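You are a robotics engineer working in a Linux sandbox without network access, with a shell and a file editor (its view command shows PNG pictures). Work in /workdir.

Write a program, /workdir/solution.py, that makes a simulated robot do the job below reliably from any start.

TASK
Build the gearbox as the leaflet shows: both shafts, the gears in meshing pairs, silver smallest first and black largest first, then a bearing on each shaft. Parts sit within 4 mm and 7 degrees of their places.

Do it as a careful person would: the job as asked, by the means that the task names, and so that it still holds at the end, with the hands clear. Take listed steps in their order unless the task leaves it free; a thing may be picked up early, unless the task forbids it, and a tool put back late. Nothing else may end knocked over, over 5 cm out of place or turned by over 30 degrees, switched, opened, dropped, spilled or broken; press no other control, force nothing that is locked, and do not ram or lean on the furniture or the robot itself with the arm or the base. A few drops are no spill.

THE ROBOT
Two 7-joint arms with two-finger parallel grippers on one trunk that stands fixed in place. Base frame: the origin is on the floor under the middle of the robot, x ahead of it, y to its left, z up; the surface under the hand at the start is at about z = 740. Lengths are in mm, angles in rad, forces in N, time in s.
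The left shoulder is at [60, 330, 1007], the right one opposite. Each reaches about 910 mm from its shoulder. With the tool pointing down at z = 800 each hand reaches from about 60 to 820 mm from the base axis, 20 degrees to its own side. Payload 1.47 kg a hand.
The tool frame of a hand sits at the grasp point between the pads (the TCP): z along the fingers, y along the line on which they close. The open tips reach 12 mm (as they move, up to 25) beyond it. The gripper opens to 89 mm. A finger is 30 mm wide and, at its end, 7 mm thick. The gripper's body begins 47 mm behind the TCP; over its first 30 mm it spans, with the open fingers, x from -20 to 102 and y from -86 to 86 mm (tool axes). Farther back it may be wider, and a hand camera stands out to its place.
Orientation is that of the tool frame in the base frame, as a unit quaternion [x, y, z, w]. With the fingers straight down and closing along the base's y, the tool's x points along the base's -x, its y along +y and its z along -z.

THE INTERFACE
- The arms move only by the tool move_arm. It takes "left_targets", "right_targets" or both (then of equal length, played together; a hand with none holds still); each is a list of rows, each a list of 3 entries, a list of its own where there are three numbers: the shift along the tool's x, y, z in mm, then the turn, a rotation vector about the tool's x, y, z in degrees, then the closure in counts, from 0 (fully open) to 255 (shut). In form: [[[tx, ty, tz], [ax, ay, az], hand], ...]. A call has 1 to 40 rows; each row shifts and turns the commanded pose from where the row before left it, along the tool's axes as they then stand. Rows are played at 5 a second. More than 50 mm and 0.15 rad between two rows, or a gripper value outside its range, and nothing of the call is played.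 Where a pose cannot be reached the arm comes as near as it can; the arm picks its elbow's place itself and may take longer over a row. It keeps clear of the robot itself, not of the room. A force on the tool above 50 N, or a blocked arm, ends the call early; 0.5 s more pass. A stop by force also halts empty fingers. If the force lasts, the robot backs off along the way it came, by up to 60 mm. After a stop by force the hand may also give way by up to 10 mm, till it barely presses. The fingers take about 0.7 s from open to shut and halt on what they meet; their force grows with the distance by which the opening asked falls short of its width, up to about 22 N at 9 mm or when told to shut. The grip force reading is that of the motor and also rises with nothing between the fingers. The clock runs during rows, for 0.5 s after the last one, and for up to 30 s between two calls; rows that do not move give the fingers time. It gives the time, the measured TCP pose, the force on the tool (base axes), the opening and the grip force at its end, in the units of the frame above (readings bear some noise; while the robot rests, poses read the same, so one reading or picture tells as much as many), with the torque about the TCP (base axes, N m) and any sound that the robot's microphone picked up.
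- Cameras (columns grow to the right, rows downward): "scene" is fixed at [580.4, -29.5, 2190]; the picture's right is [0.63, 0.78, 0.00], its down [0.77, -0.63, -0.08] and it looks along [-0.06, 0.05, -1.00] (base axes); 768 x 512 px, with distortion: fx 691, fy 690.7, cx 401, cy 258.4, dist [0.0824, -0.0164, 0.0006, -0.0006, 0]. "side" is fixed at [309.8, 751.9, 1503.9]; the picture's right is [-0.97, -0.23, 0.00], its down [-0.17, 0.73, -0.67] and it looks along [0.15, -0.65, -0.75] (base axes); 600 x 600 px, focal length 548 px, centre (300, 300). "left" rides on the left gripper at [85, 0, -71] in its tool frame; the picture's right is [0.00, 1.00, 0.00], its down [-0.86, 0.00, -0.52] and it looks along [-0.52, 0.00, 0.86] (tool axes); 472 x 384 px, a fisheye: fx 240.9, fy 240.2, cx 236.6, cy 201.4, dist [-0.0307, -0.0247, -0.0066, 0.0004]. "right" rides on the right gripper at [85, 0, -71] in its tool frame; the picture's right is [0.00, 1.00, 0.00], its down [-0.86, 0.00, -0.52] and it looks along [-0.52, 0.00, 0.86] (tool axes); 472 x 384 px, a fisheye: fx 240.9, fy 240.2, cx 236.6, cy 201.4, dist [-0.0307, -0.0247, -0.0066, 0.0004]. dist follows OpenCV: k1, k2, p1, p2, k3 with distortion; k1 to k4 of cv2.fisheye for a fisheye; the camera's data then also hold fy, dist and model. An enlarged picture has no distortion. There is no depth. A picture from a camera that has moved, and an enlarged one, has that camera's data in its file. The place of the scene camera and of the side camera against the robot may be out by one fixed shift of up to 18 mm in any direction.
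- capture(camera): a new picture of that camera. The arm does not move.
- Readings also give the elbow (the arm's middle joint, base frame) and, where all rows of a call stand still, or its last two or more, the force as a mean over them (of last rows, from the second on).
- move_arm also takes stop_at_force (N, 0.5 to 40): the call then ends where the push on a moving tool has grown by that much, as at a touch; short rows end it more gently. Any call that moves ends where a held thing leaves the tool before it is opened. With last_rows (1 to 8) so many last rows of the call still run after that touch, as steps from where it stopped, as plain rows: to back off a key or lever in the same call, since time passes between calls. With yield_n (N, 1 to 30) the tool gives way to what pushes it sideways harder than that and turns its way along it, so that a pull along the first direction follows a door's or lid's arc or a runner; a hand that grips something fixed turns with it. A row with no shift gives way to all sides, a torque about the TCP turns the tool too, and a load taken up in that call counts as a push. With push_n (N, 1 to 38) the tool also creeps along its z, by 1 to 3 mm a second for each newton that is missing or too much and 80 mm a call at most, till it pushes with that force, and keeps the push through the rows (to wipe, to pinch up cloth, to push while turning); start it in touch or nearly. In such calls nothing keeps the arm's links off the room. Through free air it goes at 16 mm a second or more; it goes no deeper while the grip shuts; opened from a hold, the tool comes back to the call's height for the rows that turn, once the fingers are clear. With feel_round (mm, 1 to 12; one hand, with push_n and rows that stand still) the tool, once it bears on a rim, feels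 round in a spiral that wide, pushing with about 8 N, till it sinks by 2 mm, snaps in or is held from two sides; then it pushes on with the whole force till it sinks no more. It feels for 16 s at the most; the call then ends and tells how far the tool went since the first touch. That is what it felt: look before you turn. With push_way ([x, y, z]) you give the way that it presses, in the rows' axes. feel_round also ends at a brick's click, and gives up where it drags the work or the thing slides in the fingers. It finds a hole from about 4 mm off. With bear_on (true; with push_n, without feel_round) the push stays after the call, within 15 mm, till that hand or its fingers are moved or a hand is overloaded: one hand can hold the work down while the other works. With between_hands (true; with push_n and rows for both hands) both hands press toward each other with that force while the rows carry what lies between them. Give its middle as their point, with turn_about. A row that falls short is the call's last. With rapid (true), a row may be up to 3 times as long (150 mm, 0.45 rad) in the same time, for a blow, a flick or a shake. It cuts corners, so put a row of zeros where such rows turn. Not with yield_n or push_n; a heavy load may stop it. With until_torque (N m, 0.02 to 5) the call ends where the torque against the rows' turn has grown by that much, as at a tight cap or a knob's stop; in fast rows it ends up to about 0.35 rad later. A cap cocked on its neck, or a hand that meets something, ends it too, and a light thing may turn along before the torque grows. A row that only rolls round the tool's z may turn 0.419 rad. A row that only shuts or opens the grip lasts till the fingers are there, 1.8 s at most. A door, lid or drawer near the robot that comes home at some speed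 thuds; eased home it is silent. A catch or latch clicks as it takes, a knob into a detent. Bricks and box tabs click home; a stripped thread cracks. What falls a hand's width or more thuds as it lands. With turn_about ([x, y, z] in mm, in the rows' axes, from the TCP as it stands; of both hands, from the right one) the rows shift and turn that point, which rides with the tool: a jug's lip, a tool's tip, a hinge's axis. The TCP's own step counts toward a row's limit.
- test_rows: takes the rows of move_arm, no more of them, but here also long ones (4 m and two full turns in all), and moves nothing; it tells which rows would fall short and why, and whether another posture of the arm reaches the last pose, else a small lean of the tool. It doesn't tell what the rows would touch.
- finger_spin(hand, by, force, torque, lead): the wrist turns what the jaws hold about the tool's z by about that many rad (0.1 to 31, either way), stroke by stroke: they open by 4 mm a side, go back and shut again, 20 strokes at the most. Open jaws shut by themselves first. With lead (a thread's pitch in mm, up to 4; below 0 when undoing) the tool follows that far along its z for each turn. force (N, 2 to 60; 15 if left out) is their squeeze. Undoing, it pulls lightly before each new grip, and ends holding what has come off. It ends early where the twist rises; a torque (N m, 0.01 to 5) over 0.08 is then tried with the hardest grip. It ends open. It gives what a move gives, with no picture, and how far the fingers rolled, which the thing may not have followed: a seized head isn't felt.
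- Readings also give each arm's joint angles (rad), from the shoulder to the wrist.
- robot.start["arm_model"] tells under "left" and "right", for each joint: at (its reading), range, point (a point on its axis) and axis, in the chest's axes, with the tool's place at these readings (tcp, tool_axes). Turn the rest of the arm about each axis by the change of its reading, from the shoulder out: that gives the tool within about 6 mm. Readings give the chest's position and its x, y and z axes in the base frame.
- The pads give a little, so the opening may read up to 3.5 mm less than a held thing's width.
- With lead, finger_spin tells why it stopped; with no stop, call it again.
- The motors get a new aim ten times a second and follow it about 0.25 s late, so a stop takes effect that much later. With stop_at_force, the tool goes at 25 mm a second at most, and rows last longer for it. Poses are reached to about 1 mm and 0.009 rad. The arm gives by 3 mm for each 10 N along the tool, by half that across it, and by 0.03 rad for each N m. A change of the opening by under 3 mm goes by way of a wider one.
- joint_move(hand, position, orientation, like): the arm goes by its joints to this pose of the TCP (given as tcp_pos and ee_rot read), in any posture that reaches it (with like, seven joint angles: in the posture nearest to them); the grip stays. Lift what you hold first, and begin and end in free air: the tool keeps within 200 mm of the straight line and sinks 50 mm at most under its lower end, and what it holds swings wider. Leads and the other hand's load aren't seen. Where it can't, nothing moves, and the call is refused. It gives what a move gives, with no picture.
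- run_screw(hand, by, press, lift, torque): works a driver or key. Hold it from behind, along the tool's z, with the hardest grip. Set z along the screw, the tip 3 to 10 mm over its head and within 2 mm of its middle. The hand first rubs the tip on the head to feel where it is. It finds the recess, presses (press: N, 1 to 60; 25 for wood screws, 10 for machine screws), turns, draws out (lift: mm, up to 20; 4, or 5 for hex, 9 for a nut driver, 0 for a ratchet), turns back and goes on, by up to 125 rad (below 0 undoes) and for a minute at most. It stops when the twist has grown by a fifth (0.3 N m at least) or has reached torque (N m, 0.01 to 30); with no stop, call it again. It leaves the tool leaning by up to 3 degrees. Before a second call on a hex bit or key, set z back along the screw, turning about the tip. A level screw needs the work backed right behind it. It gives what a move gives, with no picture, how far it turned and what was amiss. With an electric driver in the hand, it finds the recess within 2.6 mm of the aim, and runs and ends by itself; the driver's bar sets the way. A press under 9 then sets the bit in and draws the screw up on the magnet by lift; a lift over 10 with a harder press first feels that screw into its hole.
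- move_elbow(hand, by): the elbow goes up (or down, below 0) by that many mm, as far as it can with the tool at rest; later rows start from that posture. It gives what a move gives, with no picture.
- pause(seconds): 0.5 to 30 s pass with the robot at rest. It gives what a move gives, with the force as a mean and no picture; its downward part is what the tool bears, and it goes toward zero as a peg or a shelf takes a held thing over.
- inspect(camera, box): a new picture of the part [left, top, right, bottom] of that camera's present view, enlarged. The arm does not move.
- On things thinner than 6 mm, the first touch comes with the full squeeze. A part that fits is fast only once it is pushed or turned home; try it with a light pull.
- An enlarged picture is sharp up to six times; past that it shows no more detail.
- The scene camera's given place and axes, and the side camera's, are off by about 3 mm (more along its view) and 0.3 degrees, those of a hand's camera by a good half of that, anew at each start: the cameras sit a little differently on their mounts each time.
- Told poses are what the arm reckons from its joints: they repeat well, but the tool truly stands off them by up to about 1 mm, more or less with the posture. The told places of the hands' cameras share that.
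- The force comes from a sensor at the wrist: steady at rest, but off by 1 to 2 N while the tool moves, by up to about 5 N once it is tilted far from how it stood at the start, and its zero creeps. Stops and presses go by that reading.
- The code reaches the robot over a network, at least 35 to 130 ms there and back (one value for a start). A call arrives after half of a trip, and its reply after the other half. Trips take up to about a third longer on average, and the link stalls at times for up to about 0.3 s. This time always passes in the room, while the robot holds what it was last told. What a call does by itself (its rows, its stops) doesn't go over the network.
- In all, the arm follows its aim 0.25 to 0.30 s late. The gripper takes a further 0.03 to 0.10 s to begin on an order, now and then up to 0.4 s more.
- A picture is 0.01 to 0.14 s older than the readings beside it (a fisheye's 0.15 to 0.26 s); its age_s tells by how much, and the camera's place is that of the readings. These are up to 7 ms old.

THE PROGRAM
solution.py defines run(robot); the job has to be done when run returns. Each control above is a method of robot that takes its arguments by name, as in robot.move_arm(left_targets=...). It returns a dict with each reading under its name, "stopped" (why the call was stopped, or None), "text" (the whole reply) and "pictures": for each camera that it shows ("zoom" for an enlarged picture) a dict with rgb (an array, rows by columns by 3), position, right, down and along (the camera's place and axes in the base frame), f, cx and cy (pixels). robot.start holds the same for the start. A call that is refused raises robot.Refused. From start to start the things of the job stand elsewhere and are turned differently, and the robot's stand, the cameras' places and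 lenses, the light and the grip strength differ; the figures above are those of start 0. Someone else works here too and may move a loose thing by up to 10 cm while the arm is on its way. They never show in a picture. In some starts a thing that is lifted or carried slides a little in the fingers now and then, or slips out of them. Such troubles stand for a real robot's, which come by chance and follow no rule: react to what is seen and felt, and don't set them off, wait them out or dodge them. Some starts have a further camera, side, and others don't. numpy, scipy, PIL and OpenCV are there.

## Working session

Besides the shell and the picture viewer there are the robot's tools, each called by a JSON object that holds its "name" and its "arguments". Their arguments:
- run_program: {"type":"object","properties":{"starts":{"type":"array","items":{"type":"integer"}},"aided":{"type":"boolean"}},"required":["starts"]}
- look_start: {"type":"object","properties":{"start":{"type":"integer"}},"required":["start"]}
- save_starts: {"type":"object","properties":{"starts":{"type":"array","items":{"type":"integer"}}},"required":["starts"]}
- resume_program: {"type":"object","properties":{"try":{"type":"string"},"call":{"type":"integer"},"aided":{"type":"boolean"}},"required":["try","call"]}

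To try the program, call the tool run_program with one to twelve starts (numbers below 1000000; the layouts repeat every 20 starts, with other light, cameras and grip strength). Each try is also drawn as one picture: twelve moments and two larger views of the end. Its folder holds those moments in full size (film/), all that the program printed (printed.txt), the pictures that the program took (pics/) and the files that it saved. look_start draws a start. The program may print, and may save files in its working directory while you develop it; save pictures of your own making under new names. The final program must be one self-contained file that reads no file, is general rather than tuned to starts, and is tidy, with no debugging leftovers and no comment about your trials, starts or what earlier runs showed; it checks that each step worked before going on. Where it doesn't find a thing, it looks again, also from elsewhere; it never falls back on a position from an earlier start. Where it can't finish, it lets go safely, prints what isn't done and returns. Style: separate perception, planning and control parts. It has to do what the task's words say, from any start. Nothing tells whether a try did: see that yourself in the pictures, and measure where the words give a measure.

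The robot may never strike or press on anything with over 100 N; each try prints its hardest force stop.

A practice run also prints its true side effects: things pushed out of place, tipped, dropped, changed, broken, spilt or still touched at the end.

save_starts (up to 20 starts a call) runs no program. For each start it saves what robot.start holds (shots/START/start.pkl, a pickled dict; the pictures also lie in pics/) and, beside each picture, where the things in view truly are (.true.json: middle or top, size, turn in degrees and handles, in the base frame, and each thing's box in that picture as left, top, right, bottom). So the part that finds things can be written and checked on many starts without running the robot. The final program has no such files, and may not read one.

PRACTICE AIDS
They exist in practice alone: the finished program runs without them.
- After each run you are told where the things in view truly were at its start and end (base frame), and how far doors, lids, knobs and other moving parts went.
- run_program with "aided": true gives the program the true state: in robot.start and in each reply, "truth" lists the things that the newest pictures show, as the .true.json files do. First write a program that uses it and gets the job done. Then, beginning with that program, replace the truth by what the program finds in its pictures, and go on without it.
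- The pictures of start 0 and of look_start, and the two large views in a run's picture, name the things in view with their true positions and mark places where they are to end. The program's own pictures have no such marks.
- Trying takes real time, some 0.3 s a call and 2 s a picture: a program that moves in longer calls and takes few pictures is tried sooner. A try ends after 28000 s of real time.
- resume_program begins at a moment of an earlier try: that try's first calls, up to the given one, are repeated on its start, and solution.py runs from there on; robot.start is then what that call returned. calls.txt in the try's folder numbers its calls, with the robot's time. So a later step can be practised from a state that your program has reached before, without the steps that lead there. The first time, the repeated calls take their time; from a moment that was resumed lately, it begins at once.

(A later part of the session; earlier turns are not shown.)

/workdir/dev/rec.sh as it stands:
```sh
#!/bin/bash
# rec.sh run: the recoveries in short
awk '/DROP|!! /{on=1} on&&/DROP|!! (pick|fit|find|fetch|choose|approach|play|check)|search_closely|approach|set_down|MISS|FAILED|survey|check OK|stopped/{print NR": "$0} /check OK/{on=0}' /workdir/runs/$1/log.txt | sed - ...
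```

```bash
cd /workdir; r=020_start54; n=$(grep -n "met something" runs/$r/log.txt | head -1 | cut -d: -f1); sed -n "$((n-9)),$((n+14))p" runs/$r/log.txt | cut -c1-210; W=200 dev/rec.sh 020_start54 | tail -14;  W=200 dev/rec.sh 020_start56; grep -c MISS runs/020_*/log.txt; grep -h "stopped in row" runs/020_*/log.txt | sed -e 's/stopped in row.*//' -e 's/  */ /g' | cut -c1-170
```

```text
  look_at v049
  parts_on [<small black gear [ 437.67 -229.68  747.  ] tilt 0.0 yaw 30.7 sc 0.61>]
  find <small black gear [ 437.67 -229.68  747.  ] tilt 0.0 yaw 30.7 sc 0.61>
  choose 763 options, best 17.0, took 17.0
  play r t375 n11 <[ 437.67 -229.68  830.53] tilt 0.0 yaw 60.7> err [ 0.43 -0.52 -0.63]/0.2 j -0.5 -0.0 0.8 2.5 0.0 0.7 -0.8 el 1301 F [-0. -0.  0.] op 61.6 
  look_at v050
  choose 763 options, best 12.0, took 12.0
  approach [<[ 438.02 -229.35  765.53] tilt 0.0 yaw 61.3>, <small black gear [ 438.02 -229.35  747.  ] tilt 0.0 yaw 65.6 sc 0.51>] w 46+16
  play r t384 n17 <[ 438.02 -229.35  765.53] tilt 0.0 yaw 61.3> err [ 1.78 -0.95  5.67]/0.3 j -0.5 0.2 0.7 2.5 -0.3 0.5 -0.6 el 1286 F [ 0. -0.  2.] op 61.6 stopped in row 17 (right hand): changed by as much as
  !! pick Setback('the fingers met something on the way to the small black gear')
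  play r t386 n7 <[ 439.8 -230.3  905. ] tilt 0.0 yaw 61.3> err [-2.1  0.6  0.3]/0.3 j -0.5 -0.3 0.8 2.4 0.2 0.9 -1.0 el 1300 F [-0. -0.  0.] op 61.6 
  play r t388 n4 <[ 437.67 -229.68  905.  ] tilt 0.0 yaw 60.0> err [-0.07 -0.32 -0.8 ]/0.3 j -0.5 -0.3 0.8 2.4 0.2 0.9 -1.0 el 1299 F [-0.  0.  0.] op 88.8 
  look_at v051
  parts_on [<small black gear [ 386.63 -213.28  747.  ] tilt 0.0 yaw 30.7 sc 0.65>]
  examine nothing at <small black gear [ 437.67 -229.68  747.  ] tilt 0.0 yaw 30.7 sc 0.61>
  play r t394 n16 <[ 386.63 -213.28  905.  ] tilt 0.0 yaw 150.0> err [0.57 0.48 0.6 ]/0.3 j -0.2 -0.4 0.5 2.6 0.2 0.9 -2.5 el 1296 F [-0.  0. -0.] op 88.8 
  look_at v052
  parts_on [<small black gear [ 386.43 -213.33  747.  ] tilt 0.0 yaw 151.1 sc 0.68>]
  find <small black gear [ 386.43 -213.33  747.  ] tilt 0.0 yaw 134.0 sc 0.69>
  choose 554 options, best 21.1, took 21.1
  play r t402 n9 <[ 386.43 -213.33  830.53] tilt 0.0 yaw 121.1> err [ 0.07 -0.67 -0.43]/0.2 j -0.3 -0.2 0.7 2.7 0.2 0.7 -1.9 el 1302 F [-0. -0.  0.] op 61.6 
  look_at v053
  choose 546 options, best 16.2, took 16.2
  approach [<[ 386.48 -212.93  765.53] tilt 0.0 yaw 121.1>, <small black gear [ 386.48 -212.93  747.  ] tilt 0.0 yaw 116.8 sc 0.65>] w 46+16
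248: !! pick Setback('the fingers met something on the way to the small black gear')
262: approach [<[ 386.48 -212.93 765.53] tilt 0.0 yaw 121.1>, <small black gear [ 386.48 -212.93 747. ] tilt 0.0 yaw 116.8 sc 0.65>] w 46+16
283: check OK small black gear on the lay seat <[528.1 -84.13 814.67] tilt 0.2 yaw 15.0> off [0.41 0. 0.67] cpu 98 mem 303
388: !! play Lost('the ball bearing slipped out of the fingers')
396: check FAILED
415: approach [<[599.28 108.58 775.9 ] tilt 0.0 yaw -177.7>, <ball bearing [605.27 108.83 754. ] tilt 0.0 yaw -167.7 sc 0.97>] w 32+16
420: !! play Lost('the ball bearing slipped out of the fingers')
427: check FAILED
440: approach [<[586.69 44.52 771.17] tilt 29.2 yaw 89.7>, <ball bearing [586.75 55.2 752.05] tilt 29.2 yaw 107.6 sc 0.99>] w 32+16
461: check OK ball bearing on the lay seat <[528.96 -81.92 840.74] tilt 0.5 yaw 88.8> off [0.26 0.56 0.74] cpu 150 mem 303
93: !! play Lost('the smallest silver gear slipped out of the fingers')
94: !! pick Lost('the smallest silver gear slipped out of the fingers')
105: approach [<[504.92 286.52 776.03] tilt 0.0 yaw 80.8>, <smallest silver gear [504.92 286.52 756. ] tilt 0.0 yaw 101.6 sc 0.81>] w 30+16
126: check OK smallest silver gear on the main seat <[469.41 80.43 785.51] tilt 0.2 yaw 70.7> off [ 0.18 -0.54 -0.49] cpu 42 mem 293
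139: !! pick Setback('the fingers closed to 0 mm, not on the largest black gear')
154: approach [<[ 524.58 -363.56 763.57] tilt 0.0 yaw -19.9>, <largest black gear [ 524.58 -363.56 747. ] tilt 0.0 yaw -23.2 sc 0.71>] w 58+16
175: check OK largest black gear on the lay seat <[470.68 40.95 786.04] tilt 0.1 yaw -70.2> off [-0.28 0.62 0.04] cpu 55 mem 293
runs/020_start54/log.txt:0
runs/020_start56/log.txt:0
runs/020_start57/log.txt:0
runs/020_start58/log.txt:0
runs/020_start59/log.txt:0
runs/020_start67/log.txt:0
runs/020_start89/log.txt:0
 play r t384 n17 <[ 438.02 -229.35 765.53] tilt 0.0 yaw 61.3> err [ 1.78 -0.95 5.67]/0.3 j -0.5 0.2 0.7 2.5 -0.3 0.5 -0.6 el 1286 F [ 0. -0. 2.] op 61.6 
 play l t560 n11 <[360.53 173.19 763.73] tilt 0.0 yaw 180.0> err [-0.03 -0.19 12.27]/0.3 j 2.0 -0.5 -1.6 2.7 -0.9 0.7 -2.0 el 1256 F [-0. 0. 0.] op 31.3 
 play l t528 n11 <[422.03 116.77 765.99] tilt 0.0 yaw 80.0> err [-0.13 -0.17 10.11]/0.0 j 2.7 -0.3 -2.2 2.4 -0.5 0.6 2.3 el 1272 F [ 0. -1. 0.] op 31.6 
```

```bash
cd /workdir; for r in runs/01[2-5]_* runs/017_* runs/020_*; do [ -f $r/log.txt ] && grep -q "slipped" $r/log.txt && awk -v r=$r '/!! play Lost/{print r, $0; print "      ", prev; want=1} /  play /{prev=substr($0,1,70)} want&&/^  find </{print "       ->", $0; want=0} /find_case_again/{c=$0} want&&/check OK/{print "       -> in place"; want=0}' $r/log.txt; done | sed -e 's/  */ /g' -e 's/!! play Lost//' -e 's/slipped out of the fingers//' | cut -c1-120
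```

```text
runs/014_start32 ('the smallest silver gear ')
 play l t147 n4 <[370.87 149.99 806.03] tilt 0.0 yaw 99.6> err [-0.27
 -> find <smallest silver gear [498.06 19.03 783. ] tilt 0.0 yaw -170.4 sc 0.72>
runs/014_start32 ('the largest black gear ')
 play r t244 n4 <[ 510.85 -349.22 802.57] tilt 0.0 yaw -155.0> err [
 -> find <largest black gear [ 517.22 -302.6 756. ] tilt 0.0 yaw 73.2 sc 0.65>
runs/014_start32 ('the largest black gear ')
 play r t343 n4 <[ 510.21 -121.47 905. ] tilt 0.2 yaw -84.9> err [0
 -> in place
runs/014_start32 ('the small silver gear ')
 play r t395 n4 <[365.18 -97.43 796.61] tilt 0.0 yaw 71.1> err [-0.38
 -> find <small silver gear [ 354.64 -274.43 752.05] tilt 83.2 yaw 74.2 sc 0.47>
runs/014_start33 ('the lay shaft ')
 play r t102 n4 <[ 645.05 -319.41 847. ] tilt 0.0 yaw -107.6> err [
 -> find <lay shaft [ 645.32 -319.16 771. ] tilt 0.0 yaw -111.7 sc 0.81>
runs/014_start33 ('the lay shaft ')
 play r t129 n4 <[555.91 43.62 905. ] tilt 0.1 yaw 93.9> err [-0.31
 -> in place
runs/014_start33 ('the small silver gear ')
 play l t240 n4 <[384.34 269.47 796.61] tilt 0.0 yaw -2.4> err [ 0.06
 -> find <small silver gear [417.97 176.1 756. ] tilt 0.0 yaw 58.4 sc 0.77>
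runs/014_start33 ('the small black gear ')
 play r t392 n4 <[ 542.38 -435.9 795.53] tilt 0.0 yaw -97.6> err [ 
 -> find <small black gear [ 545.64 -326.38 756. ] tilt 0.0 yaw -136.0 sc 0.67>
runs/014_start33 ('the ball bearing ')
 play r t523 n4 <[558.55 3.08 906.5 ] tilt 0.0 yaw -76.4> err [ 0.2
 -> in place
runs/014_start35 ('the main shaft ')
 play l t57 n4 <[478.15 236.07 857. ] tilt 0.0 yaw 0.7> err [-0.15 -
 -> find <main shaft [583.96 33.32 689.71] tilt 29.7 yaw -66.5 sc 0.34>
runs/014_start36 ('the lay shaft ')
 play r t106 n4 <[ 527.77 -207.65 847. ] tilt 0.0 yaw -1.7> err [ 0
 -> find <lay shaft [466.94 165.47 784.18] tilt 21.8 yaw -80.3 sc 0.37>
runs/014_start37 ('the smallest silver gear ')
 play l t144 n4 <[424.7 432.68 797.03] tilt 0.0 yaw 75.8> err [ 0.1 
 -> find <smallest silver gear [425.25 431.63 747. ] tilt 0.0 yaw 69.4 sc 0.88>
runs/014_start37 ('the largest black gear ')
 play l t199 n4 <[328.1 98.94 793.57] tilt 0.0 yaw 1.2> err [ 0.1 
 -> find <largest black gear [377.67 -68.86 751.23] tilt 12.9 yaw -12.7 sc 0.55>
runs/014_start37 ('the largest black gear ')
 play l t244 n1 <[369.97 -68.29 766.38] tilt 13.6 yaw 178.9> err [ 0.
 -> find <largest black gear [378.39 -68.07 751.37] tilt 14.0 yaw -143.3 sc 0.62>
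runs/014_start37 ('the largest black gear ')
 play l t276 n1 <[369.96 -68.05 766.33] tilt 13.9 yaw 178.8> err [-0.
 -> find <largest black gear [379.76 -70.46 751.38] tilt 13.7 yaw 14.7 sc 0.59>
runs/014_start37 ('the largest black gear ')
 play l t317 n4 <[375.47 -69.97 798.35] tilt 14.2 yaw -167.4> err [ 0
 -> find <largest black gear [348.6 -61.02 747. ] tilt 0.0 yaw 2.7 sc 0.61>
runs/014_start37 ('the large black gear ')
 play r t428 n4 <[ 442.95 -233.73 803.65] tilt 0.0 yaw -39.8> err [-
 -> find <large black gear [ 444.25 -232.24 756. ] tilt 0.0 yaw 41.0 sc 0.67>
runs/014_start37 ('the largest silver gear ')
 play l t563 n1 <[316.16 334.63 774.26] tilt 0.0 yaw 74.9> err [ 0.94
 -> find <largest silver gear [317. 334.34 756. ] tilt 0.0 yaw 58.6 sc 0.75>
runs/014_start37 ('the largest silver gear ')
 play l t581 n4 <[317.08 334.45 804.26] tilt 0.0 yaw 74.9> err [ 0.12
 -> find <largest silver gear [428.49 14.95 793.81] tilt 37.4 yaw -160.1 sc 0.51>
runs/014_start38 ('the main shaft ')
 play l t57 n4 <[527.8 186.68 857. ] tilt 0.0 yaw 90.3> err [ 0.7 
 -> find <main shaft [ 450.57 -113.3 783.88] tilt 19.2 yaw 77.1 sc 0.43>
runs/015_start46 ('the ball bearing ')
 play l t474 n4 <[540.34 136.36 800.43] tilt 19.0 yaw 179.8> err [-0.
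 -> find <ball bearing [ 489.42 -240.67 754. ] tilt 0.0 yaw -123.5 sc 0.95>
runs/015_start47 ('the largest silver gear ')
 play l t406 n4 <[402.72 456.14 795.26] tilt 0.0 yaw 21.5> err [ 0.08
 -> find <largest silver gear [ 292.19 -223.98 745.62] tilt 79.5 yaw 156.6 sc 0.38>
runs/020_start54 ('the ball bearing ')
 play l t570 n4 <[608.79 121.21 805.9 ] tilt 0.0 yaw 19.3> err [-0.49
 -> find <ball bearing [605.52 108.95 754. ] tilt 0.0 yaw -133.2 sc 0.94>
runs/020_start54 ('the ball bearing ')
 play l t610 n4 <[599.28 108.58 805.9 ] tilt 0.0 yaw -177.7> err [ 0.
 -> find <ball bearing [586.5 55.44 751.89] tilt 28.4 yaw -166.7 sc 0.99>
runs/020_start56 ('the smallest silver gear ')
 play l t139 n1 <[502.26 288.05 776.03] tilt 0.0 yaw 80.4> err [ 0.14
 -> find <smallest silver gear [505.26 286.27 756. ] tilt 0.0 yaw 73.8 sc 0.85>
```

```bash
cd /workdir; ls; ls src dev; wc -l src/*; cat dev/build.sh
```

```text
dev
pics
runs
shots
solution.py
src
start0
dev:
base.py
build.sh
cal.pkl
collect.py
cover.py
cover2.py
ctx.sh
e1.py
e2.py
e3.py
e4.py
e5.py
e6.py
e7.py
ed.py
fallen.pkl
fallen.py
fallen_truth.py
hook.py
hunt.py
hunt2.py
lib.py
mont.py
plot_bad.py
rec.sh
rests.py
rests2.pkl
rests3.pkl
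scan.py
shim.py
slides.py
src_011
src_012
src_015
src_016
src_017
sum.py
t_cand.py
t_case0.py
t_case1.py
t_case2.py
t_held.py
t_id.py
t_leaf.py
t_prof.py
t_show.py
t_zoom.py
tools.py
truth.json
v.py

src:
a_geometry.py
b_view.py
c_case.py
d_parts.py
e_plan.py
f_arm.py
g_job.py
  291 src/a_geometry.py
  179 src/b_view.py
  106 src/c_case.py
  346 src/d_parts.py
  422 src/e_plan.py
  198 src/f_arm.py
  430 src/g_job.py
 1972 total
#!/bin/bash
cd /workdir
cat src/[a-z]_*.py > /tmp/clean.py
if [ "$1" = clean ]; then cp /tmp/clean.py solution.py; elif [ "$1" = drop ]; then cat /tmp/clean.py dev/shim.py dev/hook.py > solution.py; else cat /tmp/clean.py dev/shim.py > solution.py; fi
python3 -c "import ast;ast.parse(open('/workdir/solution.py').read())" && wc -l solution.py
```

```bash
cd /workdir; cat src/f_arm.py
```

```text
# =============================================================================
# Control
# =============================================================================

class Setback(Exception):
    """A move did not go as planned; the step can be tried again."""


class OutOfReach(Setback):
    """The arm cannot take a pose; the other arm perhaps can."""


class Lost(Setback):
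    """The part left the hand, but is not known to be in its place."""


class Failure(Exception):
    """The job cannot go on."""


SHUT = 255
MOST_ROWS = 40
REST_ROWS = 3
WRIST_LIMIT = 2.88
WRIST_BEHIND_TCP = 247.0
WRIST_ASIDE = 76.0
ARM_LENGTH = 649.0
LOW_ELBOW = 1150.0
PARKING = np.array([200.0, 630.0, 1030.0])


class Arm:
    """One arm with its gripper and its camera."""

    def __init__(self, robot, side):
        self.robot, self.side = robot, side
        self.sign = 1.0 if side == "left" else -1.0
        self.shoulder = np.array([60.0, 330.0 * self.sign, 1007.0])
        self.parking = PARKING * [1.0, self.sign, 1.0]
        self.reading, self.closure = robot.start, 0
        self.aim = self.pose
        self.mount = None
        self.load, self.held, self.load_width = None, None, 0.0
        self.lens = View(robot.start["pictures"][side])
        self.camera_in_tool = self.pose.inverse() * self.lens.camera

    @property
    def pose(self):
        axes = Rotation.from_quat(self.reading[f"{self.side}_ee_rot"]).as_matrix()
        return Pose(np.array(self.reading[f"{self.side}_tcp_pos"], float), axes)

    @property
    def opening(self):
        return self.reading[f"{self.side}_opening"]

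    @property
    def parked(self):
        return flat_distance(self.aim.place, self.parking) < 20.0

    def rows_through(self, poses):
        steps = [before.inverse() * after for before, after in zip([self.aim] + poses, poses)]
        return {f"{self.side}_targets": [[step.place.tolist(), np.degrees(rotation_vector(step.axes)).tolist(), self.closure]
                                         for step in steps]}

    def anchor(self, point=(0.0, 0.0, 0.0)):
        """Reckons the next rows from where a point of the tool is measured to be, which makes up for the arm's play."""
        pose = self.pose
        askew = np.linalg.norm(rotation_vector(self.aim.axes.T @ pose.axes)) > 0.02
        axes = pose.axes if askew or "now the measured" in (self.reading.get("stopped") or "") else self.aim.axes
        self.aim = Pose(pose.apply(point) - axes @ point, axes)

    def play(self, poses, **options):
        """Moves through the poses. Returns False if the move was stopped on the way."""
        for first in range(0, len(poses), MOST_ROWS):
            part = poses[first:first + MOST_ROWS]
            self.reading = self.robot.move_arm(**self.rows_through(part), **options)
            self.aim = part[-1]
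            if self.reading["stopped"]:
                self.anchor()
            if self.load and self.opening < self.load_width - 5.0:
                lost, self.load = self.load, None
                raise Lost(f"the {lost.name} slipped out of the fingers")
            if self.reading["stopped"]:
                return False
        return True

    def move(self, poses):
        """Moves through free air and comes to rest."""
        target = poses[-1] if poses else self.aim
        for _ in range(2):
            if not self.play(poses + [target] * REST_ROWS):
                raise Setback(f"the {self.side} arm was stopped: {self.reading['stopped']}")
            self.anchor()
            if mismatch(self.aim, target) < 3.0:
                return
            poses = sweep(self.aim, target)
        raise OutOfReach(f"the {self.side} arm fell {mismatch(self.aim, target):.0f} mm short")

    def move_to(self, target):
        self.move(sweep(self.aim, target))

    def feel_to(self, *legs, force):
        """Moves till a touch, along legs given as a target and a stride. Returns the way that is left."""
        poses = []
        for target, stride in legs:
            poses += sweep(poses[-1] if poses else self.aim, target, stride=stride)
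        self.play(poses or [self.aim], stop_at_force=force)
        return float(np.linalg.norm(self.aim.place - legs[-1][0].place))

    def raise_elbow(self):
        if self.reading[f"{self.side}_elbow"][2] < LOW_ELBOW:
            self.reading = self.robot.move_elbow(hand=self.side, by=300.0)
            self.anchor()

    def set_opening(self, opening):
        """The opening that the fingers take with the next move."""
        self.closure = int(np.clip((89.6 - opening) / 0.353, 0, SHUT))

    def grip(self, kind, width):
        self.closure = SHUT
        self.play([self.aim])
        if not -4.0 < self.opening - width < 4.5:
            raise Setback(f"the fingers closed to {self.opening:.0f} mm, not on the {kind.name}")
        self.load, self.load_width = kind, width

    def release(self, room):
        self.load = None
        self.set_opening(self.opening + room)
        self.play([self.aim])

    def wrist_from_shoulder(self, pose):
        return pose.place - WRIST_BEHIND_TCP * pose.axis - self.shoulder

    def roll_to(self, target):
        """The turn about the vertical that takes the hand to a pose, and about the wrist joint's angle there."""
        shortest = wrap(lean_and_yaw(target)[1] - lean_and_yaw(self.aim)[1])
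        swing = wrap(bearing_of(self.wrist_from_shoulder(target)) - bearing_of(self.wrist_from_shoulder(self.aim)))
        angle = self.reading[f"{self.side}_joint angles"][6] + self.sign * (shortest - swing)
        return shortest + self.sign * (wrap(angle) - angle), wrap(angle)

    def strain(self, pose):
        """A cost for a pose that folds the arm tightly, or that stretches it once it is raised for carrying."""
        folded = 280.0 - np.linalg.norm(self.wrist_from_shoulder(pose)[:2])
        raised = Pose(at_height(pose.place, max(pose.place[2], CARRY_Z + 70.0)), pose.axes)
        x, y, z = self.wrist_from_shoulder(raised) @ pose.axes
        slack = ARM_LENGTH - np.hypot(np.hypot(x, y) - WRIST_ASIDE, z)
        return (max(folded, 75.0 - slack, 0.0) / 30.0) ** 2 + 30.0 * (slack < 5.0)

    def route_to(self, target, obstacles):
        return plan_route(self.aim, target, self.roll_to(target)[0], obstacles, self.load, self.held)

    def travel(self, target, obstacles):
        self.move(self.route_to(target, obstacles))

    def can_follow(self, poses):
        poses = poses[::-1][::len(poses) // MOST_ROWS + 1][::-1]
        return not poses or "every row is in reach" in self.robot.test_rows(**self.rows_through(poses))["text"]

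    def choose(self, options, obstacles, approach=0.0, wrist_limit=WRIST_LIMIT):
        """Of tool poses with costs, the cheapest that the arm can reach, going the last stretch along the tool."""
        ranked, refused = [], []
        for cost, pose in options:
            roll, angle = self.roll_to(pose)
            if abs(angle) < wrist_limit:
                ranked.append((cost + self.strain(pose) + 0.6 * abs(roll) + 6.0 * max(0.0, abs(angle) - 2.5), pose))
        for _, pose in sorted(ranked, key=lambda option: option[0]):
            if len(refused) < 12 and all(mismatch(pose, other) > 20.0 for other in refused):
                before = pose.moved(-approach * pose.axis)
                if self.can_follow(self.route_to(before, obstacles) + sweep(before, pose)):
                    return pose
                refused.append(pose)
        raise OutOfReach(f"no fitting pose is in the {self.side} arm's reach")

    def park(self, obstacles):
        """Takes the arm out to its side, where it hides nothing and leaves room for the other."""
        spots = [(0.0, Pose(self.parking, yawed(yaw) @ DOWN)) for yaw in np.radians(np.arange(0, 360, 15))]
        self.travel(self.choose(spots, obstacles, wrist_limit=2.5), obstacles)

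    def look_wide(self):
        return View(self.robot.capture(camera=self.side)["pictures"][self.side], self.mount)

    def look_at(self, points, radius):
        """An enlarged picture of what lies within radius of some points."""
        points, camera = np.reshape(points, (-1, 3)), self.pose * self.camera_in_tool
        pixels = self.lens.project(points, camera)
        margins = radius * self.lens.focal[0] / np.linalg.norm(points - camera.place, axis=1, keepdims=True)
        low, high = (pixels - margins).min(0), (pixels + margins).max(0)
        half = min(max(high - low) / 2, self.lens.size[1] / 2 - 1)
        middle = np.clip((low + high) / 2, half, self.lens.size - half)
        box = [int(round(value)) for value in (*(middle - half), *(middle + half))]
        return View(self.robot.inspect(camera=self.side, box=box)["pictures"]["zoom"], self.mount)

    def look_at_part(self, kind, pose, slide=0.0):
        """An enlarged picture of a part, which may be that much lower."""
        ends = pose.apply(kind.ends)
        return self.look_at([*ends, *(ends - slide * UP)], kind.width / 2 + 8.0)
```

```bash
cd /workdir; cat src/g_job.py
```

```text
AREA = (np.array([160.0, -700.0]), np.array([820.0, 700.0]))
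LOOK_Z = 905.0
SEARCH_Z = 1010.0
FARTHEST_LOOK = 810.0
SEARCH_RADIUS = 62.0
SLANTING = 45.0
SURE = 0.33
LIKELY = 0.26
CONFIRMED = 0.41
ATTEMPTS = 12
PROBES = [(0.0, 0.0), (0.0, 0.0), (2.5, 0.0), (-2.5, 0.0), (1.2, 2.2), (-1.2, -2.2), (-1.2, 2.2), (1.2, -2.2),
          (5.0, 0.0), (-5.0, 0.0)]


class Job:
    """Carries out the leaflet's steps, looking before and after each."""

    def __init__(self, robot):
        self.robot, self.bench = robot, Bench()
        self.arms = [Arm(robot, "left"), Arm(robot, "right")]
        self.scene_shift, self.first_tones = None, None
        self.step, self.tried, self.unreached = STEPS[0], [], []

    # ---- The arms ----

    def park_arms(self, but=None):
        for arm in self.arms:
            if arm is not but and not arm.parked:
                arm.park(self.bench.obstacles())

    def take_arm(self, arm):
        """Makes this the one arm that works over the bench."""
        self.park_arms(but=arm)
        self.arm = arm
        if arm.mount is None:
            self.calibrate_camera()

    def hover(self, place, z, unlike=(), aside=0.0):
        """Brings the camera over a place, if possible to a pose unlike the given ones."""
        arm, obstacles = self.arm, self.bench.obstacles()
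        if arm.load is None:
            arm.set_opening(FULL_OPENING)
        hovers = shunning(plan_hovers(at_height(place, z), obstacles, aside, arm.shoulder), unlike, 15.0)
        arm.travel(arm.choose(hovers, obstacles, wrist_limit=2.6), obstacles)
        arm.raise_elbow()

    def arms_for(self, place):
        """The arms that get to a place, the one that best takes a part from there to its seat first."""
        def cost(arm):
            ends = place, self.step.place_in(self.bench.case)
            failures = sum(failed is arm and flat_distance(where, end) < 40.0 for failed, where in self.unreached for end in ends)
            strain = sum(arm.strain(Pose(end, DOWN)) for end in ends)
            return 25.0 * failures + strain + 1.6 * arm.parked - 0.01 * arm.sign * place[1]

        return sorted((arm for arm in self.arms if flat_distance(place, arm.shoulder) < FARTHEST_LOOK), key=cost)

    def hover_with_either_arm(self, place, z, aside=0.0):
        """Returns whether an arm got there."""
        for arm in self.arms_for(place):
            self.take_arm(arm)
            try:
                self.hover(place, z, self.tried, aside)
                return True
            except OutOfReach:
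                self.unreached.append((arm, place))
        return False

    def calibrate_camera(self):
        """Finds how the working hand's camera sits, from views of the case at three turns of the wrist."""
        arm, middle, views, poses = self.arm, self.bench.case.apply([-20.0, 0.0, 0.0]), [], []
        while len(views) < 3:
            self.hover(middle, LOOK_Z + 25.0, poses)
            views.append(arm.look_wide())
            poses.append(arm.aim)
        result = calibrate(views, middle[:2], self.bench.bare_seats())
        if result is None:
            raise Setback(f"the {arm.side} hand's camera did not make out the case")
        arm.mount, self.bench.case = result

    # ---- Finding things ----

    def scene_views(self):
        """The scene camera's whole picture, and enlarged tiles of the working area."""
        whole = View(self.robot.capture(camera="scene")["pictures"]["scene"])
        area = whole.project(Map([], *AREA, BOARD_Z, 20.0).points.reshape(-1, 3))
        views, size = [whole], np.rint(whole.size * 0.375)
        for corner in [np.rint((whole.size - size) * [x, y]) for x in (0.0, 0.5, 1.0) for y in (0.0, 0.5, 1.0)]:
            if np.all((area > corner + 20) & (area < corner + size - 20), axis=1).sum() > 20:
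                box = [int(value) for value in (*corner, *(corner + size))]
                views.append(View(self.robot.inspect(camera="scene", box=box)["pictures"]["zoom"]))
        return views

    def survey(self):
        """Looks over the whole bench with the arms out of the way. Returns where it has changed since the first look."""
        self.park_arms()
        views, bench, reach = self.scene_views(), self.bench, (AREA[0], AREA[1] + [200.0, 0.0])
        case = find_case(views, *AREA, bench.bare_seats())
        if self.scene_shift is None:
            if case is None:
                raise Setback("the case is not to be seen")
            bench.case, bench.leaflet = case, find_leaflet(views[0], *reach)
            self.take_arm(min(self.arms, key=lambda arm: arm.strain(Pose(case.place, DOWN))))
            self.scene_shift = bench.case.place - case.place
        elif case and flat_distance(case.place + self.scene_shift, bench.case.place) > 12.0:
            bench.case = Pose(at_height(case.place + self.scene_shift, SEAT_Z), case.axes)
        for view in views:
            view.camera = view.camera.moved(self.scene_shift)
        bench.leaflet = find_leaflet(views[0], *reach) or bench.leaflet
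        chart = Map(views, *AREA, BOARD_Z + 10.0)
        if self.first_tones is None:
            self.first_tones = chart.tones
        changes = [Sighting(None, Pose(point), 1.0 + score) for point, score in find_changes(self.first_tones, chart, 8)
                   if not bench.on_leaflet(views[0], point)]
        bench.loose = self.parts_on(chart, 30) + changes
        return changes

    def parts_on(self, chart, count):
        """What the most striking spots on a map are."""
        bench, parts = self.bench, []
        spots = [spot for spot in find_spots(chart, 4 * count) if not bench.belongs_to_fixtures(spot[1], spot[0])]
        for point, view, ringed, salience in spots[:count]:
            floors = bench.floors(view.slide(point, SEAT_Z + 10.0))
            part = identify(view, point, bench.wanted(), floors, 3.5 if ringed > 0.45 else 9.0)
            if part.score >= SURE and not bench.is_fitted(part):
                parts.append(settled(view, part, floors))
            elif salience > 0.6 and floors[0] == TABLE_Z:
                parts.append(Sighting(None, Pose(point), 0.3 * salience))
        return distinct(parts)

    def examine(self, lead, kind):
        """Looks for a part at a lead, from close above. Returns the part and the picture if it lies just there."""
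        bench, place, radius = self.bench, lead.middle, 45.0 + 0.8 * kind.extent
        if not self.hover_with_either_arm(place, max(LOOK_Z, place[2] + 120.0)):
            bench.loose.remove(lead)
            return None
        view = self.arm.look_at(place, radius)
        parts = self.parts_on(Map([view], place - radius, place + radius, lead.pose.place[2] + 6.0, 0.7), 3)
        again = see_again(view, lead, 8.0) if lead.kind else None
        if again and again.score >= SURE and not bench.is_fitted(again):
            parts.append(settled(view, again, bench.floors(again.middle)))
        parts = [replace(part, close_up=True) for part in distinct(parts) if part.kind]
        bench.note(parts, place, 25.0)
        for part in parts:
            if part.kind is kind and flat_distance(part.middle, place) < 25.0:
                awkward = bench.in_case(part.middle) or part.pose.tilt > 0.6
                return awkward and self.search_closely(kind, part.middle) or (part, view)
        self.tried.append(self.arm.aim)
        return None

    def examine_leads(self, kind, doubtful):
        """Yields what comes of a look at each sighting of the part, and at so many doubtful leads."""
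        for looks in range(doubtful + 4):
            for lead in [lead for lead in self.bench.leads(kind) if lead.kind is kind or looks < doubtful][:1]:
                yield self.examine(lead, kind)

    def search_closely(self, kind, place):
        """Looks at a place from four sides for a part in any attitude. Returns the part and a picture, if it is there."""
        bench, z, views, poses = self.bench, max(LOOK_Z + 10.0, place[2] + 110.0), [], []
        if not self.hover_with_either_arm(place, z, SLANTING):
            return None
        while len(views) < 4:
            if views:
                self.hover(place, z, poses, SLANTING)
            views.append(self.arm.look_at(place, SEARCH_RADIUS + 0.7 * kind.extent))
            poses.append(self.arm.aim)
        heights = bench.floors(place)[0] + 5.0, max(place[2], RIM_Z if bench.in_case(place, 50.0) else BOARD_Z) + 45.0
        parts = []
        for view in views:
            guesses = [guess for guess in hunt(view, kind, place, SEARCH_RADIUS, heights) if not bench.is_fitted(guess)]
            parts += [triangulate(views, view, guess) for guess in guesses[:14]]
        part = max(filter(bench.could_lie, parts), key=lambda part: part.score, default=None)
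        if part is None or part.score < CONFIRMED:
            self.tried.append(poses[0])
            return None
        bench.note([part], part.middle, 25.0)
        return part, max(views, key=lambda view: edge_score(view, kind, part.pose))

    def look_around(self, place):
        """Searches the bench about a place with a hand's camera."""
        if self.hover_with_either_arm(place, SEARCH_Z):
            views = [self.arm.look_at(at_height(place, BOARD_Z) + [x, y, 0.0], 95.0) for x in (-70, 70) for y in (-70, 70)]
            self.bench.note(self.parts_on(Map(views, place - 150.0, place + 150.0, BOARD_Z + 10.0), 10), place, 120.0)

    def searches(self, kind):
        """Ever wider searches for a part. Yields what comes of each close look."""
        bench = self.bench
        expected = [lead.middle for lead in bench.leads(kind) if lead.kind is kind][:1]
        yield from self.examine_leads(kind, 0 if expected else 4)
        for place in expected:
            self.look_around(place)
            yield from self.examine_leads(kind, 0)
            hollows = sorted(bench.hollows(), key=lambda hollow: flat_distance(hollow, place))
            for spot in [place] * (not bench.in_case(place)) + hollows * bool(bench.in_case(place, 40.0)):
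                yield self.search_closely(kind, spot)
        changes = self.survey()
        yield from self.examine_leads(kind, 5)
        for change in changes:
            if not any(part.kind and part.coincides(change) for part in bench.loose):
                yield self.search_closely(kind, change.middle)
        for hollow in bench.hollows():
            yield self.search_closely(kind, hollow)
        yield from self.examine_leads(kind, 10)
        places = [np.array([x, y, BOARD_Z]) for x in (330.0, 580.0) for y in np.arange(-500.0, 501.0, 250.0)]
        for place in sorted(places, key=lambda place: flat_distance(place, (expected + [bench.case.place])[0])):
            self.look_around(place)
            yield from self.examine_leads(kind, 1)

    def find(self, kind):
        """The part as seen from close above, and the picture of it."""
        for found in self.searches(kind):
            if found:
                return found
        raise Failure(f"the {kind.name} is not to be found")

    def find_case_again(self):
        bench, view = self.bench, self.arm.look_wide()
        edges = case_edges(bench.bare_seats())
        case, share = refine([(view, edges)], bench.case, [2.0, 2.0, 0.5, 0.0, 0.0, 0.01], (3, 2, 1.5, 1.5))
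        if share < 0.4:
            case = find_case([view], bench.case.place - 220.0, bench.case.place + 220.0, bench.bare_seats())
        if case is None:
            raise Setback("the case is not where it was")
        bench.case = Pose(at_height(case.place, SEAT_Z), case.axes)

    # ---- Handling ----

    def approach(self, part, view):
        """Brings the open fingers to just short of a part. Returns the grasp and the part as last seen."""
        arm, bench, kind = self.arm, self.bench, part.kind
        floors, obstacles = bench.floors(part.middle), bench.obstacles(but=part)
        floor = floor_under(part, floors)
        roughness = open_ground(view, part.middle, 45.0 + 0.6 * kind.extent, floor, part)

        def in_front(grasp):
            return mismatch(arm.aim, grasp.moved(-APPROACH * grasp.axis)) < 12.0

        for looks in range(4):
            grasps = plan_grasps(part, floor, obstacles, None if bench.in_case(part.middle) else roughness)
            if not grasps:
                raise Setback(f"the fingers have no room at the {kind.name}")
            grasps = shunning(with_fitting(grasps, part, self.step, bench, arm.strain), self.tried, 12.0)
            grasps = [(cost - 5.0 * in_front(pose), pose) for cost, pose in grasps]
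            grasp = arm.choose(grasps, bench.obstacles(), APPROACH)
            arm.set_opening(grasp.width + grasp.room)
            if looks and in_front(grasp):
                return grasp, part
            arm.travel(grasp.moved(-APPROACH * grasp.axis), bench.obstacles())
            if part.fallen:
                return grasp, part
            view = arm.look_at_part(kind, part.pose)
            part = settled(view, see_again(view, part, 6.0), floors)
            if part.score < SURE:
                break
        self.tried.append(grasp)
        raise Setback(f"the {kind.name} does not lie as it was seen")

    def pick(self, part, view):
        arm, bench, kind = self.arm, self.bench, part.kind
        try:
            grasp, seen = self.approach(part, view)
        except OutOfReach:
            self.unreached.append((arm, part.middle))
            raise
        self.tried += [grasp, grasp * Pose(np.zeros(3), yawed(np.pi))]
        left = APPROACH
        for force in (5.0, 7.0, 7.0):
            if left > 30.0:
                legs = (left - 8.0, 4.0), (16.0, 5.0), (0.0, 3.0)
                left = arm.feel_to(*[(grasp.moved(-back * grasp.axis), stride) for back, stride in legs], force=force)
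        if left > 3.0:
            raise Setback(f"the fingers met something on the way to the {kind.name}")
        if arm.reading["stopped"]:
            arm.move_to(arm.aim.moved(-1.5 * grasp.axis))
        arm.grip(kind, grasp.width)
        del self.tried[-2:]
        arm.held = between_pads(arm.pose.inverse() * seen.pose)
        bench.note([], part.middle, 10.0)
        if isinstance(kind, Shaft) and abs(seen.pose.place[2] - HOLDER_Z) < 1.0:
            bench.holders.append(seen.pose.place)
        if seen.fallen:
            arm.feel_to((arm.aim.moved(12.0 * way_out(seen, bench)), 3.0), force=10.0)
        arm.move_to(arm.aim.moved(30.0 * UP))

    def measure_held(self):
        arm, kind = self.arm, self.arm.load
        view = arm.look_at_part(kind, arm.pose * arm.held, kind.most_slide)
        part = see_held(view, arm.pose, kind, arm.held)
        if part.score >= LIKELY:
            arm.held = arm.pose.inverse() * (tooth_phase(view, part) if kind in BLACK_GEARS else part.pose)

    def bring_over(self, step):
        """Carries the held part to above its place. Returns the tool's pose for letting go."""
        arm, obstacles = self.arm, self.bench.obstacles()
        fits = plan_fits(step, arm.held, self.bench, Relief(self.bench.case.place, obstacles))
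        if not fits:
            raise Setback(f"the {step.kind.name} has to be laid down and gripped anew")
        goal = arm.choose(fits, obstacles)
        rise = max(entry_depth(step, goal * arm.held) + step.kind.most_slide + 6.0, LOOK_Z - goal.place[2])
        arm.travel(goal.moved(rise * UP), obstacles)
        return goal

    def push_home(self, step, goal):
        """Lowers the held part onto its shaft or into its seat. Returns whether it is far enough in to be let go."""
        arm, kind, depth = self.arm, step.kind, entry_depth(step, goal * self.arm.held)
        if arm.feel_to((goal.moved((depth + 5.0) * UP), 5.0), force=6.0) > 2.5:
            return False
        arm.anchor(arm.held.apply(kind.ends[0]))
        legs = [(depth + 2.0, 2.0), (depth - 6.0, 2.0), (min(13.0, depth - 6.0), 5.0), (0.0, 2.5)]
        left = arm.feel_to(*[(goal.moved(rise * UP), stride) for rise, stride in legs], force=8.0)

        def on_teeth():
            return kind in BLACK_GEARS and left > 3.0 and (arm.aim * arm.held).place[2] < step.z + FACE_WIDTH + 3.0

        for _ in range(2):
            if 3.0 < left < depth - (5.0 if isinstance(kind, Shaft) else 12.0) and not on_teeth():
                left = arm.feel_to((goal, 2.0), force=15.0)
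        for share in (0.3, -0.3, 0.5):
            if on_teeth():
                turned = goal.swung((goal * arm.held).place, share * 2 * np.pi / kind.teeth * UP)
                arm.move(sweep(arm.aim, arm.aim.moved(3.0 * UP)) + [turned.moved((left + 3.0) * UP)])
                left = arm.feel_to((turned, 2.0), force=8.0)
        return depth - left >= 12.0

    def fit(self, step):
        """Puts the held part in its place and lets go. After a miss it measures again and aims a little aside."""
        arm = self.arm
        for x, y in PROBES:
            if self.bring_over(step).tilt < 0.45:
                self.find_case_again()
            self.measure_held()
            goal = self.bring_over(step)
            if self.push_home(step, goal.moved(yawed(lean_and_yaw(goal)[1]) @ [x, y, 0.0])):
                arm.release(TIGHT_ROOM)
                arm.move_to(Pose(at_height(arm.aim.place, max(LOOK_Z, step.z + 95.0)), arm.aim.axes))
                return
        raise Setback(f"the {step.kind.name} did not go into its place")

    def check(self, step):
        """Looks at the step's seat from above. Notes the part as built, or as loose if it sits too high."""
        arm, bench, kind = self.arm, self.bench, step.kind
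        self.hover(step.place_in(bench.case), max(LOOK_Z, step.z + 95.0), self.tried)
        self.find_case_again()
        place = step.place_in(bench.case)
        view = arm.look_at_part(kind, Pose(place + 14.0 * UP), 14.0)
        part = see_fitted(view, step, bench.case)
        if part.score >= LIKELY and np.linalg.norm(part.pose.place - place) < 3.5:
            bench.built[step] = tooth_phase(view, part) if kind in SILVER_GEARS else part.pose
            bench.note([], place, 10.0)
            return True
        if part.score >= LIKELY:
            bench.note([replace(part, score=1.5)], place, 10.0)
        self.tried.append(arm.aim)
        return False

    def set_down(self):
        """Lays the held part on a free spot of the bench and lets go."""
        arm, bench, kind, obstacles = self.arm, self.bench, self.arm.load, self.bench.obstacles()
        area = at_height(bench.case.place + [-20.0, 230.0 * arm.sign, 0.0], BOARD_Z + 2.0)
        self.hover(area, SEARCH_Z)
        roughness = open_ground(arm.look_at(area, 130.0), area, 130.0, BOARD_Z)
        patch = grid((-42, 42), (0, 42), 0.0, 3.0)
        spot = min(grid((-80, 80), (0, 80), 0.0, 10.0) + area,
                   key=lambda spot: roughness(spot + patch) + 0.5 / max(1.0, room_around(spot[None], obstacles) - 45.0))
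        goal = arm.choose(plan_set_downs(kind, arm.held, spot, obstacles), obstacles)
        arm.travel(goal.moved((kind.most_slide + 20.0) * UP), obstacles)
        arm.feel_to((goal.moved(-3.0 * UP), 3.0), force=4.0)
        bench.loose.append(Sighting(kind, Pose(spot), 1.0))
        arm.release(GRASP_ROOM)

    def free_hand(self):
        arm = self.arm
        if arm.load:
            self.set_down()
        elif arm.closure == SHUT:
            arm.release(TIGHT_ROOM)
        if arm.aim.place[2] < LOOK_Z - 5.0:
            back = arm.aim.moved(-min(25.0, LOOK_Z - arm.aim.place[2]) * arm.aim.axis)
            arm.move(sweep(arm.aim, back) + sweep(back, Pose(at_height(back.place, LOOK_Z), back.axes)))

    # ---- The steps ----

    def recover(self, step, setback):
        """Frees the hand. A part that got away is looked for in its place, if that is near, and then under the hand."""
        bench, place = self.bench, self.arm.aim.place
        if isinstance(setback, OutOfReach) and self.arm.load:
            self.unreached.append((self.arm, step.place_in(bench.case)))
        self.free_hand()
        if isinstance(setback, Lost) and not (bench.in_case(place, 40.0) and self.check(step)):
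            bench.loose.append(Sighting(step.kind, Pose(at_height(place, bench.floors(place)[0] + 7.0)), 1.0))

    def fetch_and_fit(self, step):
        part, view = self.find(step.kind)
        if np.linalg.norm(part.pose.place - step.place_in(self.bench.case)) < 7.0 and self.check(step):
            return
        self.pick(part, view)
        self.fit(step)
        if not self.check(step):
            raise Lost(f"the {step.kind.name} does not sit in its place")

    def carry_out(self, step):
        self.step, self.tried, self.unreached, setback = step, [], [], None
        for _ in range(ATTEMPTS):
            try:
                if setback:
                    self.recover(step, setback)
                if step not in self.bench.built:
                    self.fetch_and_fit(step)
                return
            except (Setback, self.robot.Refused) as trouble:
                print(f"{step}: {trouble}")
                setback = trouble
        raise Failure(f"the {step.kind.name} could not be fitted")

    def build(self):
        for step in STEPS:
            self.carry_out(step)


def run(robot):
    job = Job(robot)
    for stage in (job.build, job.free_hand, job.park_arms):
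        try:
            stage()
        except (Failure, Setback, robot.Refused) as trouble:
            print(f"Stopped: {trouble}")
    missing = [str(step) for step in STEPS if step not in job.bench.built]
    print("Not done: " + ", ".join(missing) if missing else "The gearbox is built.")
```

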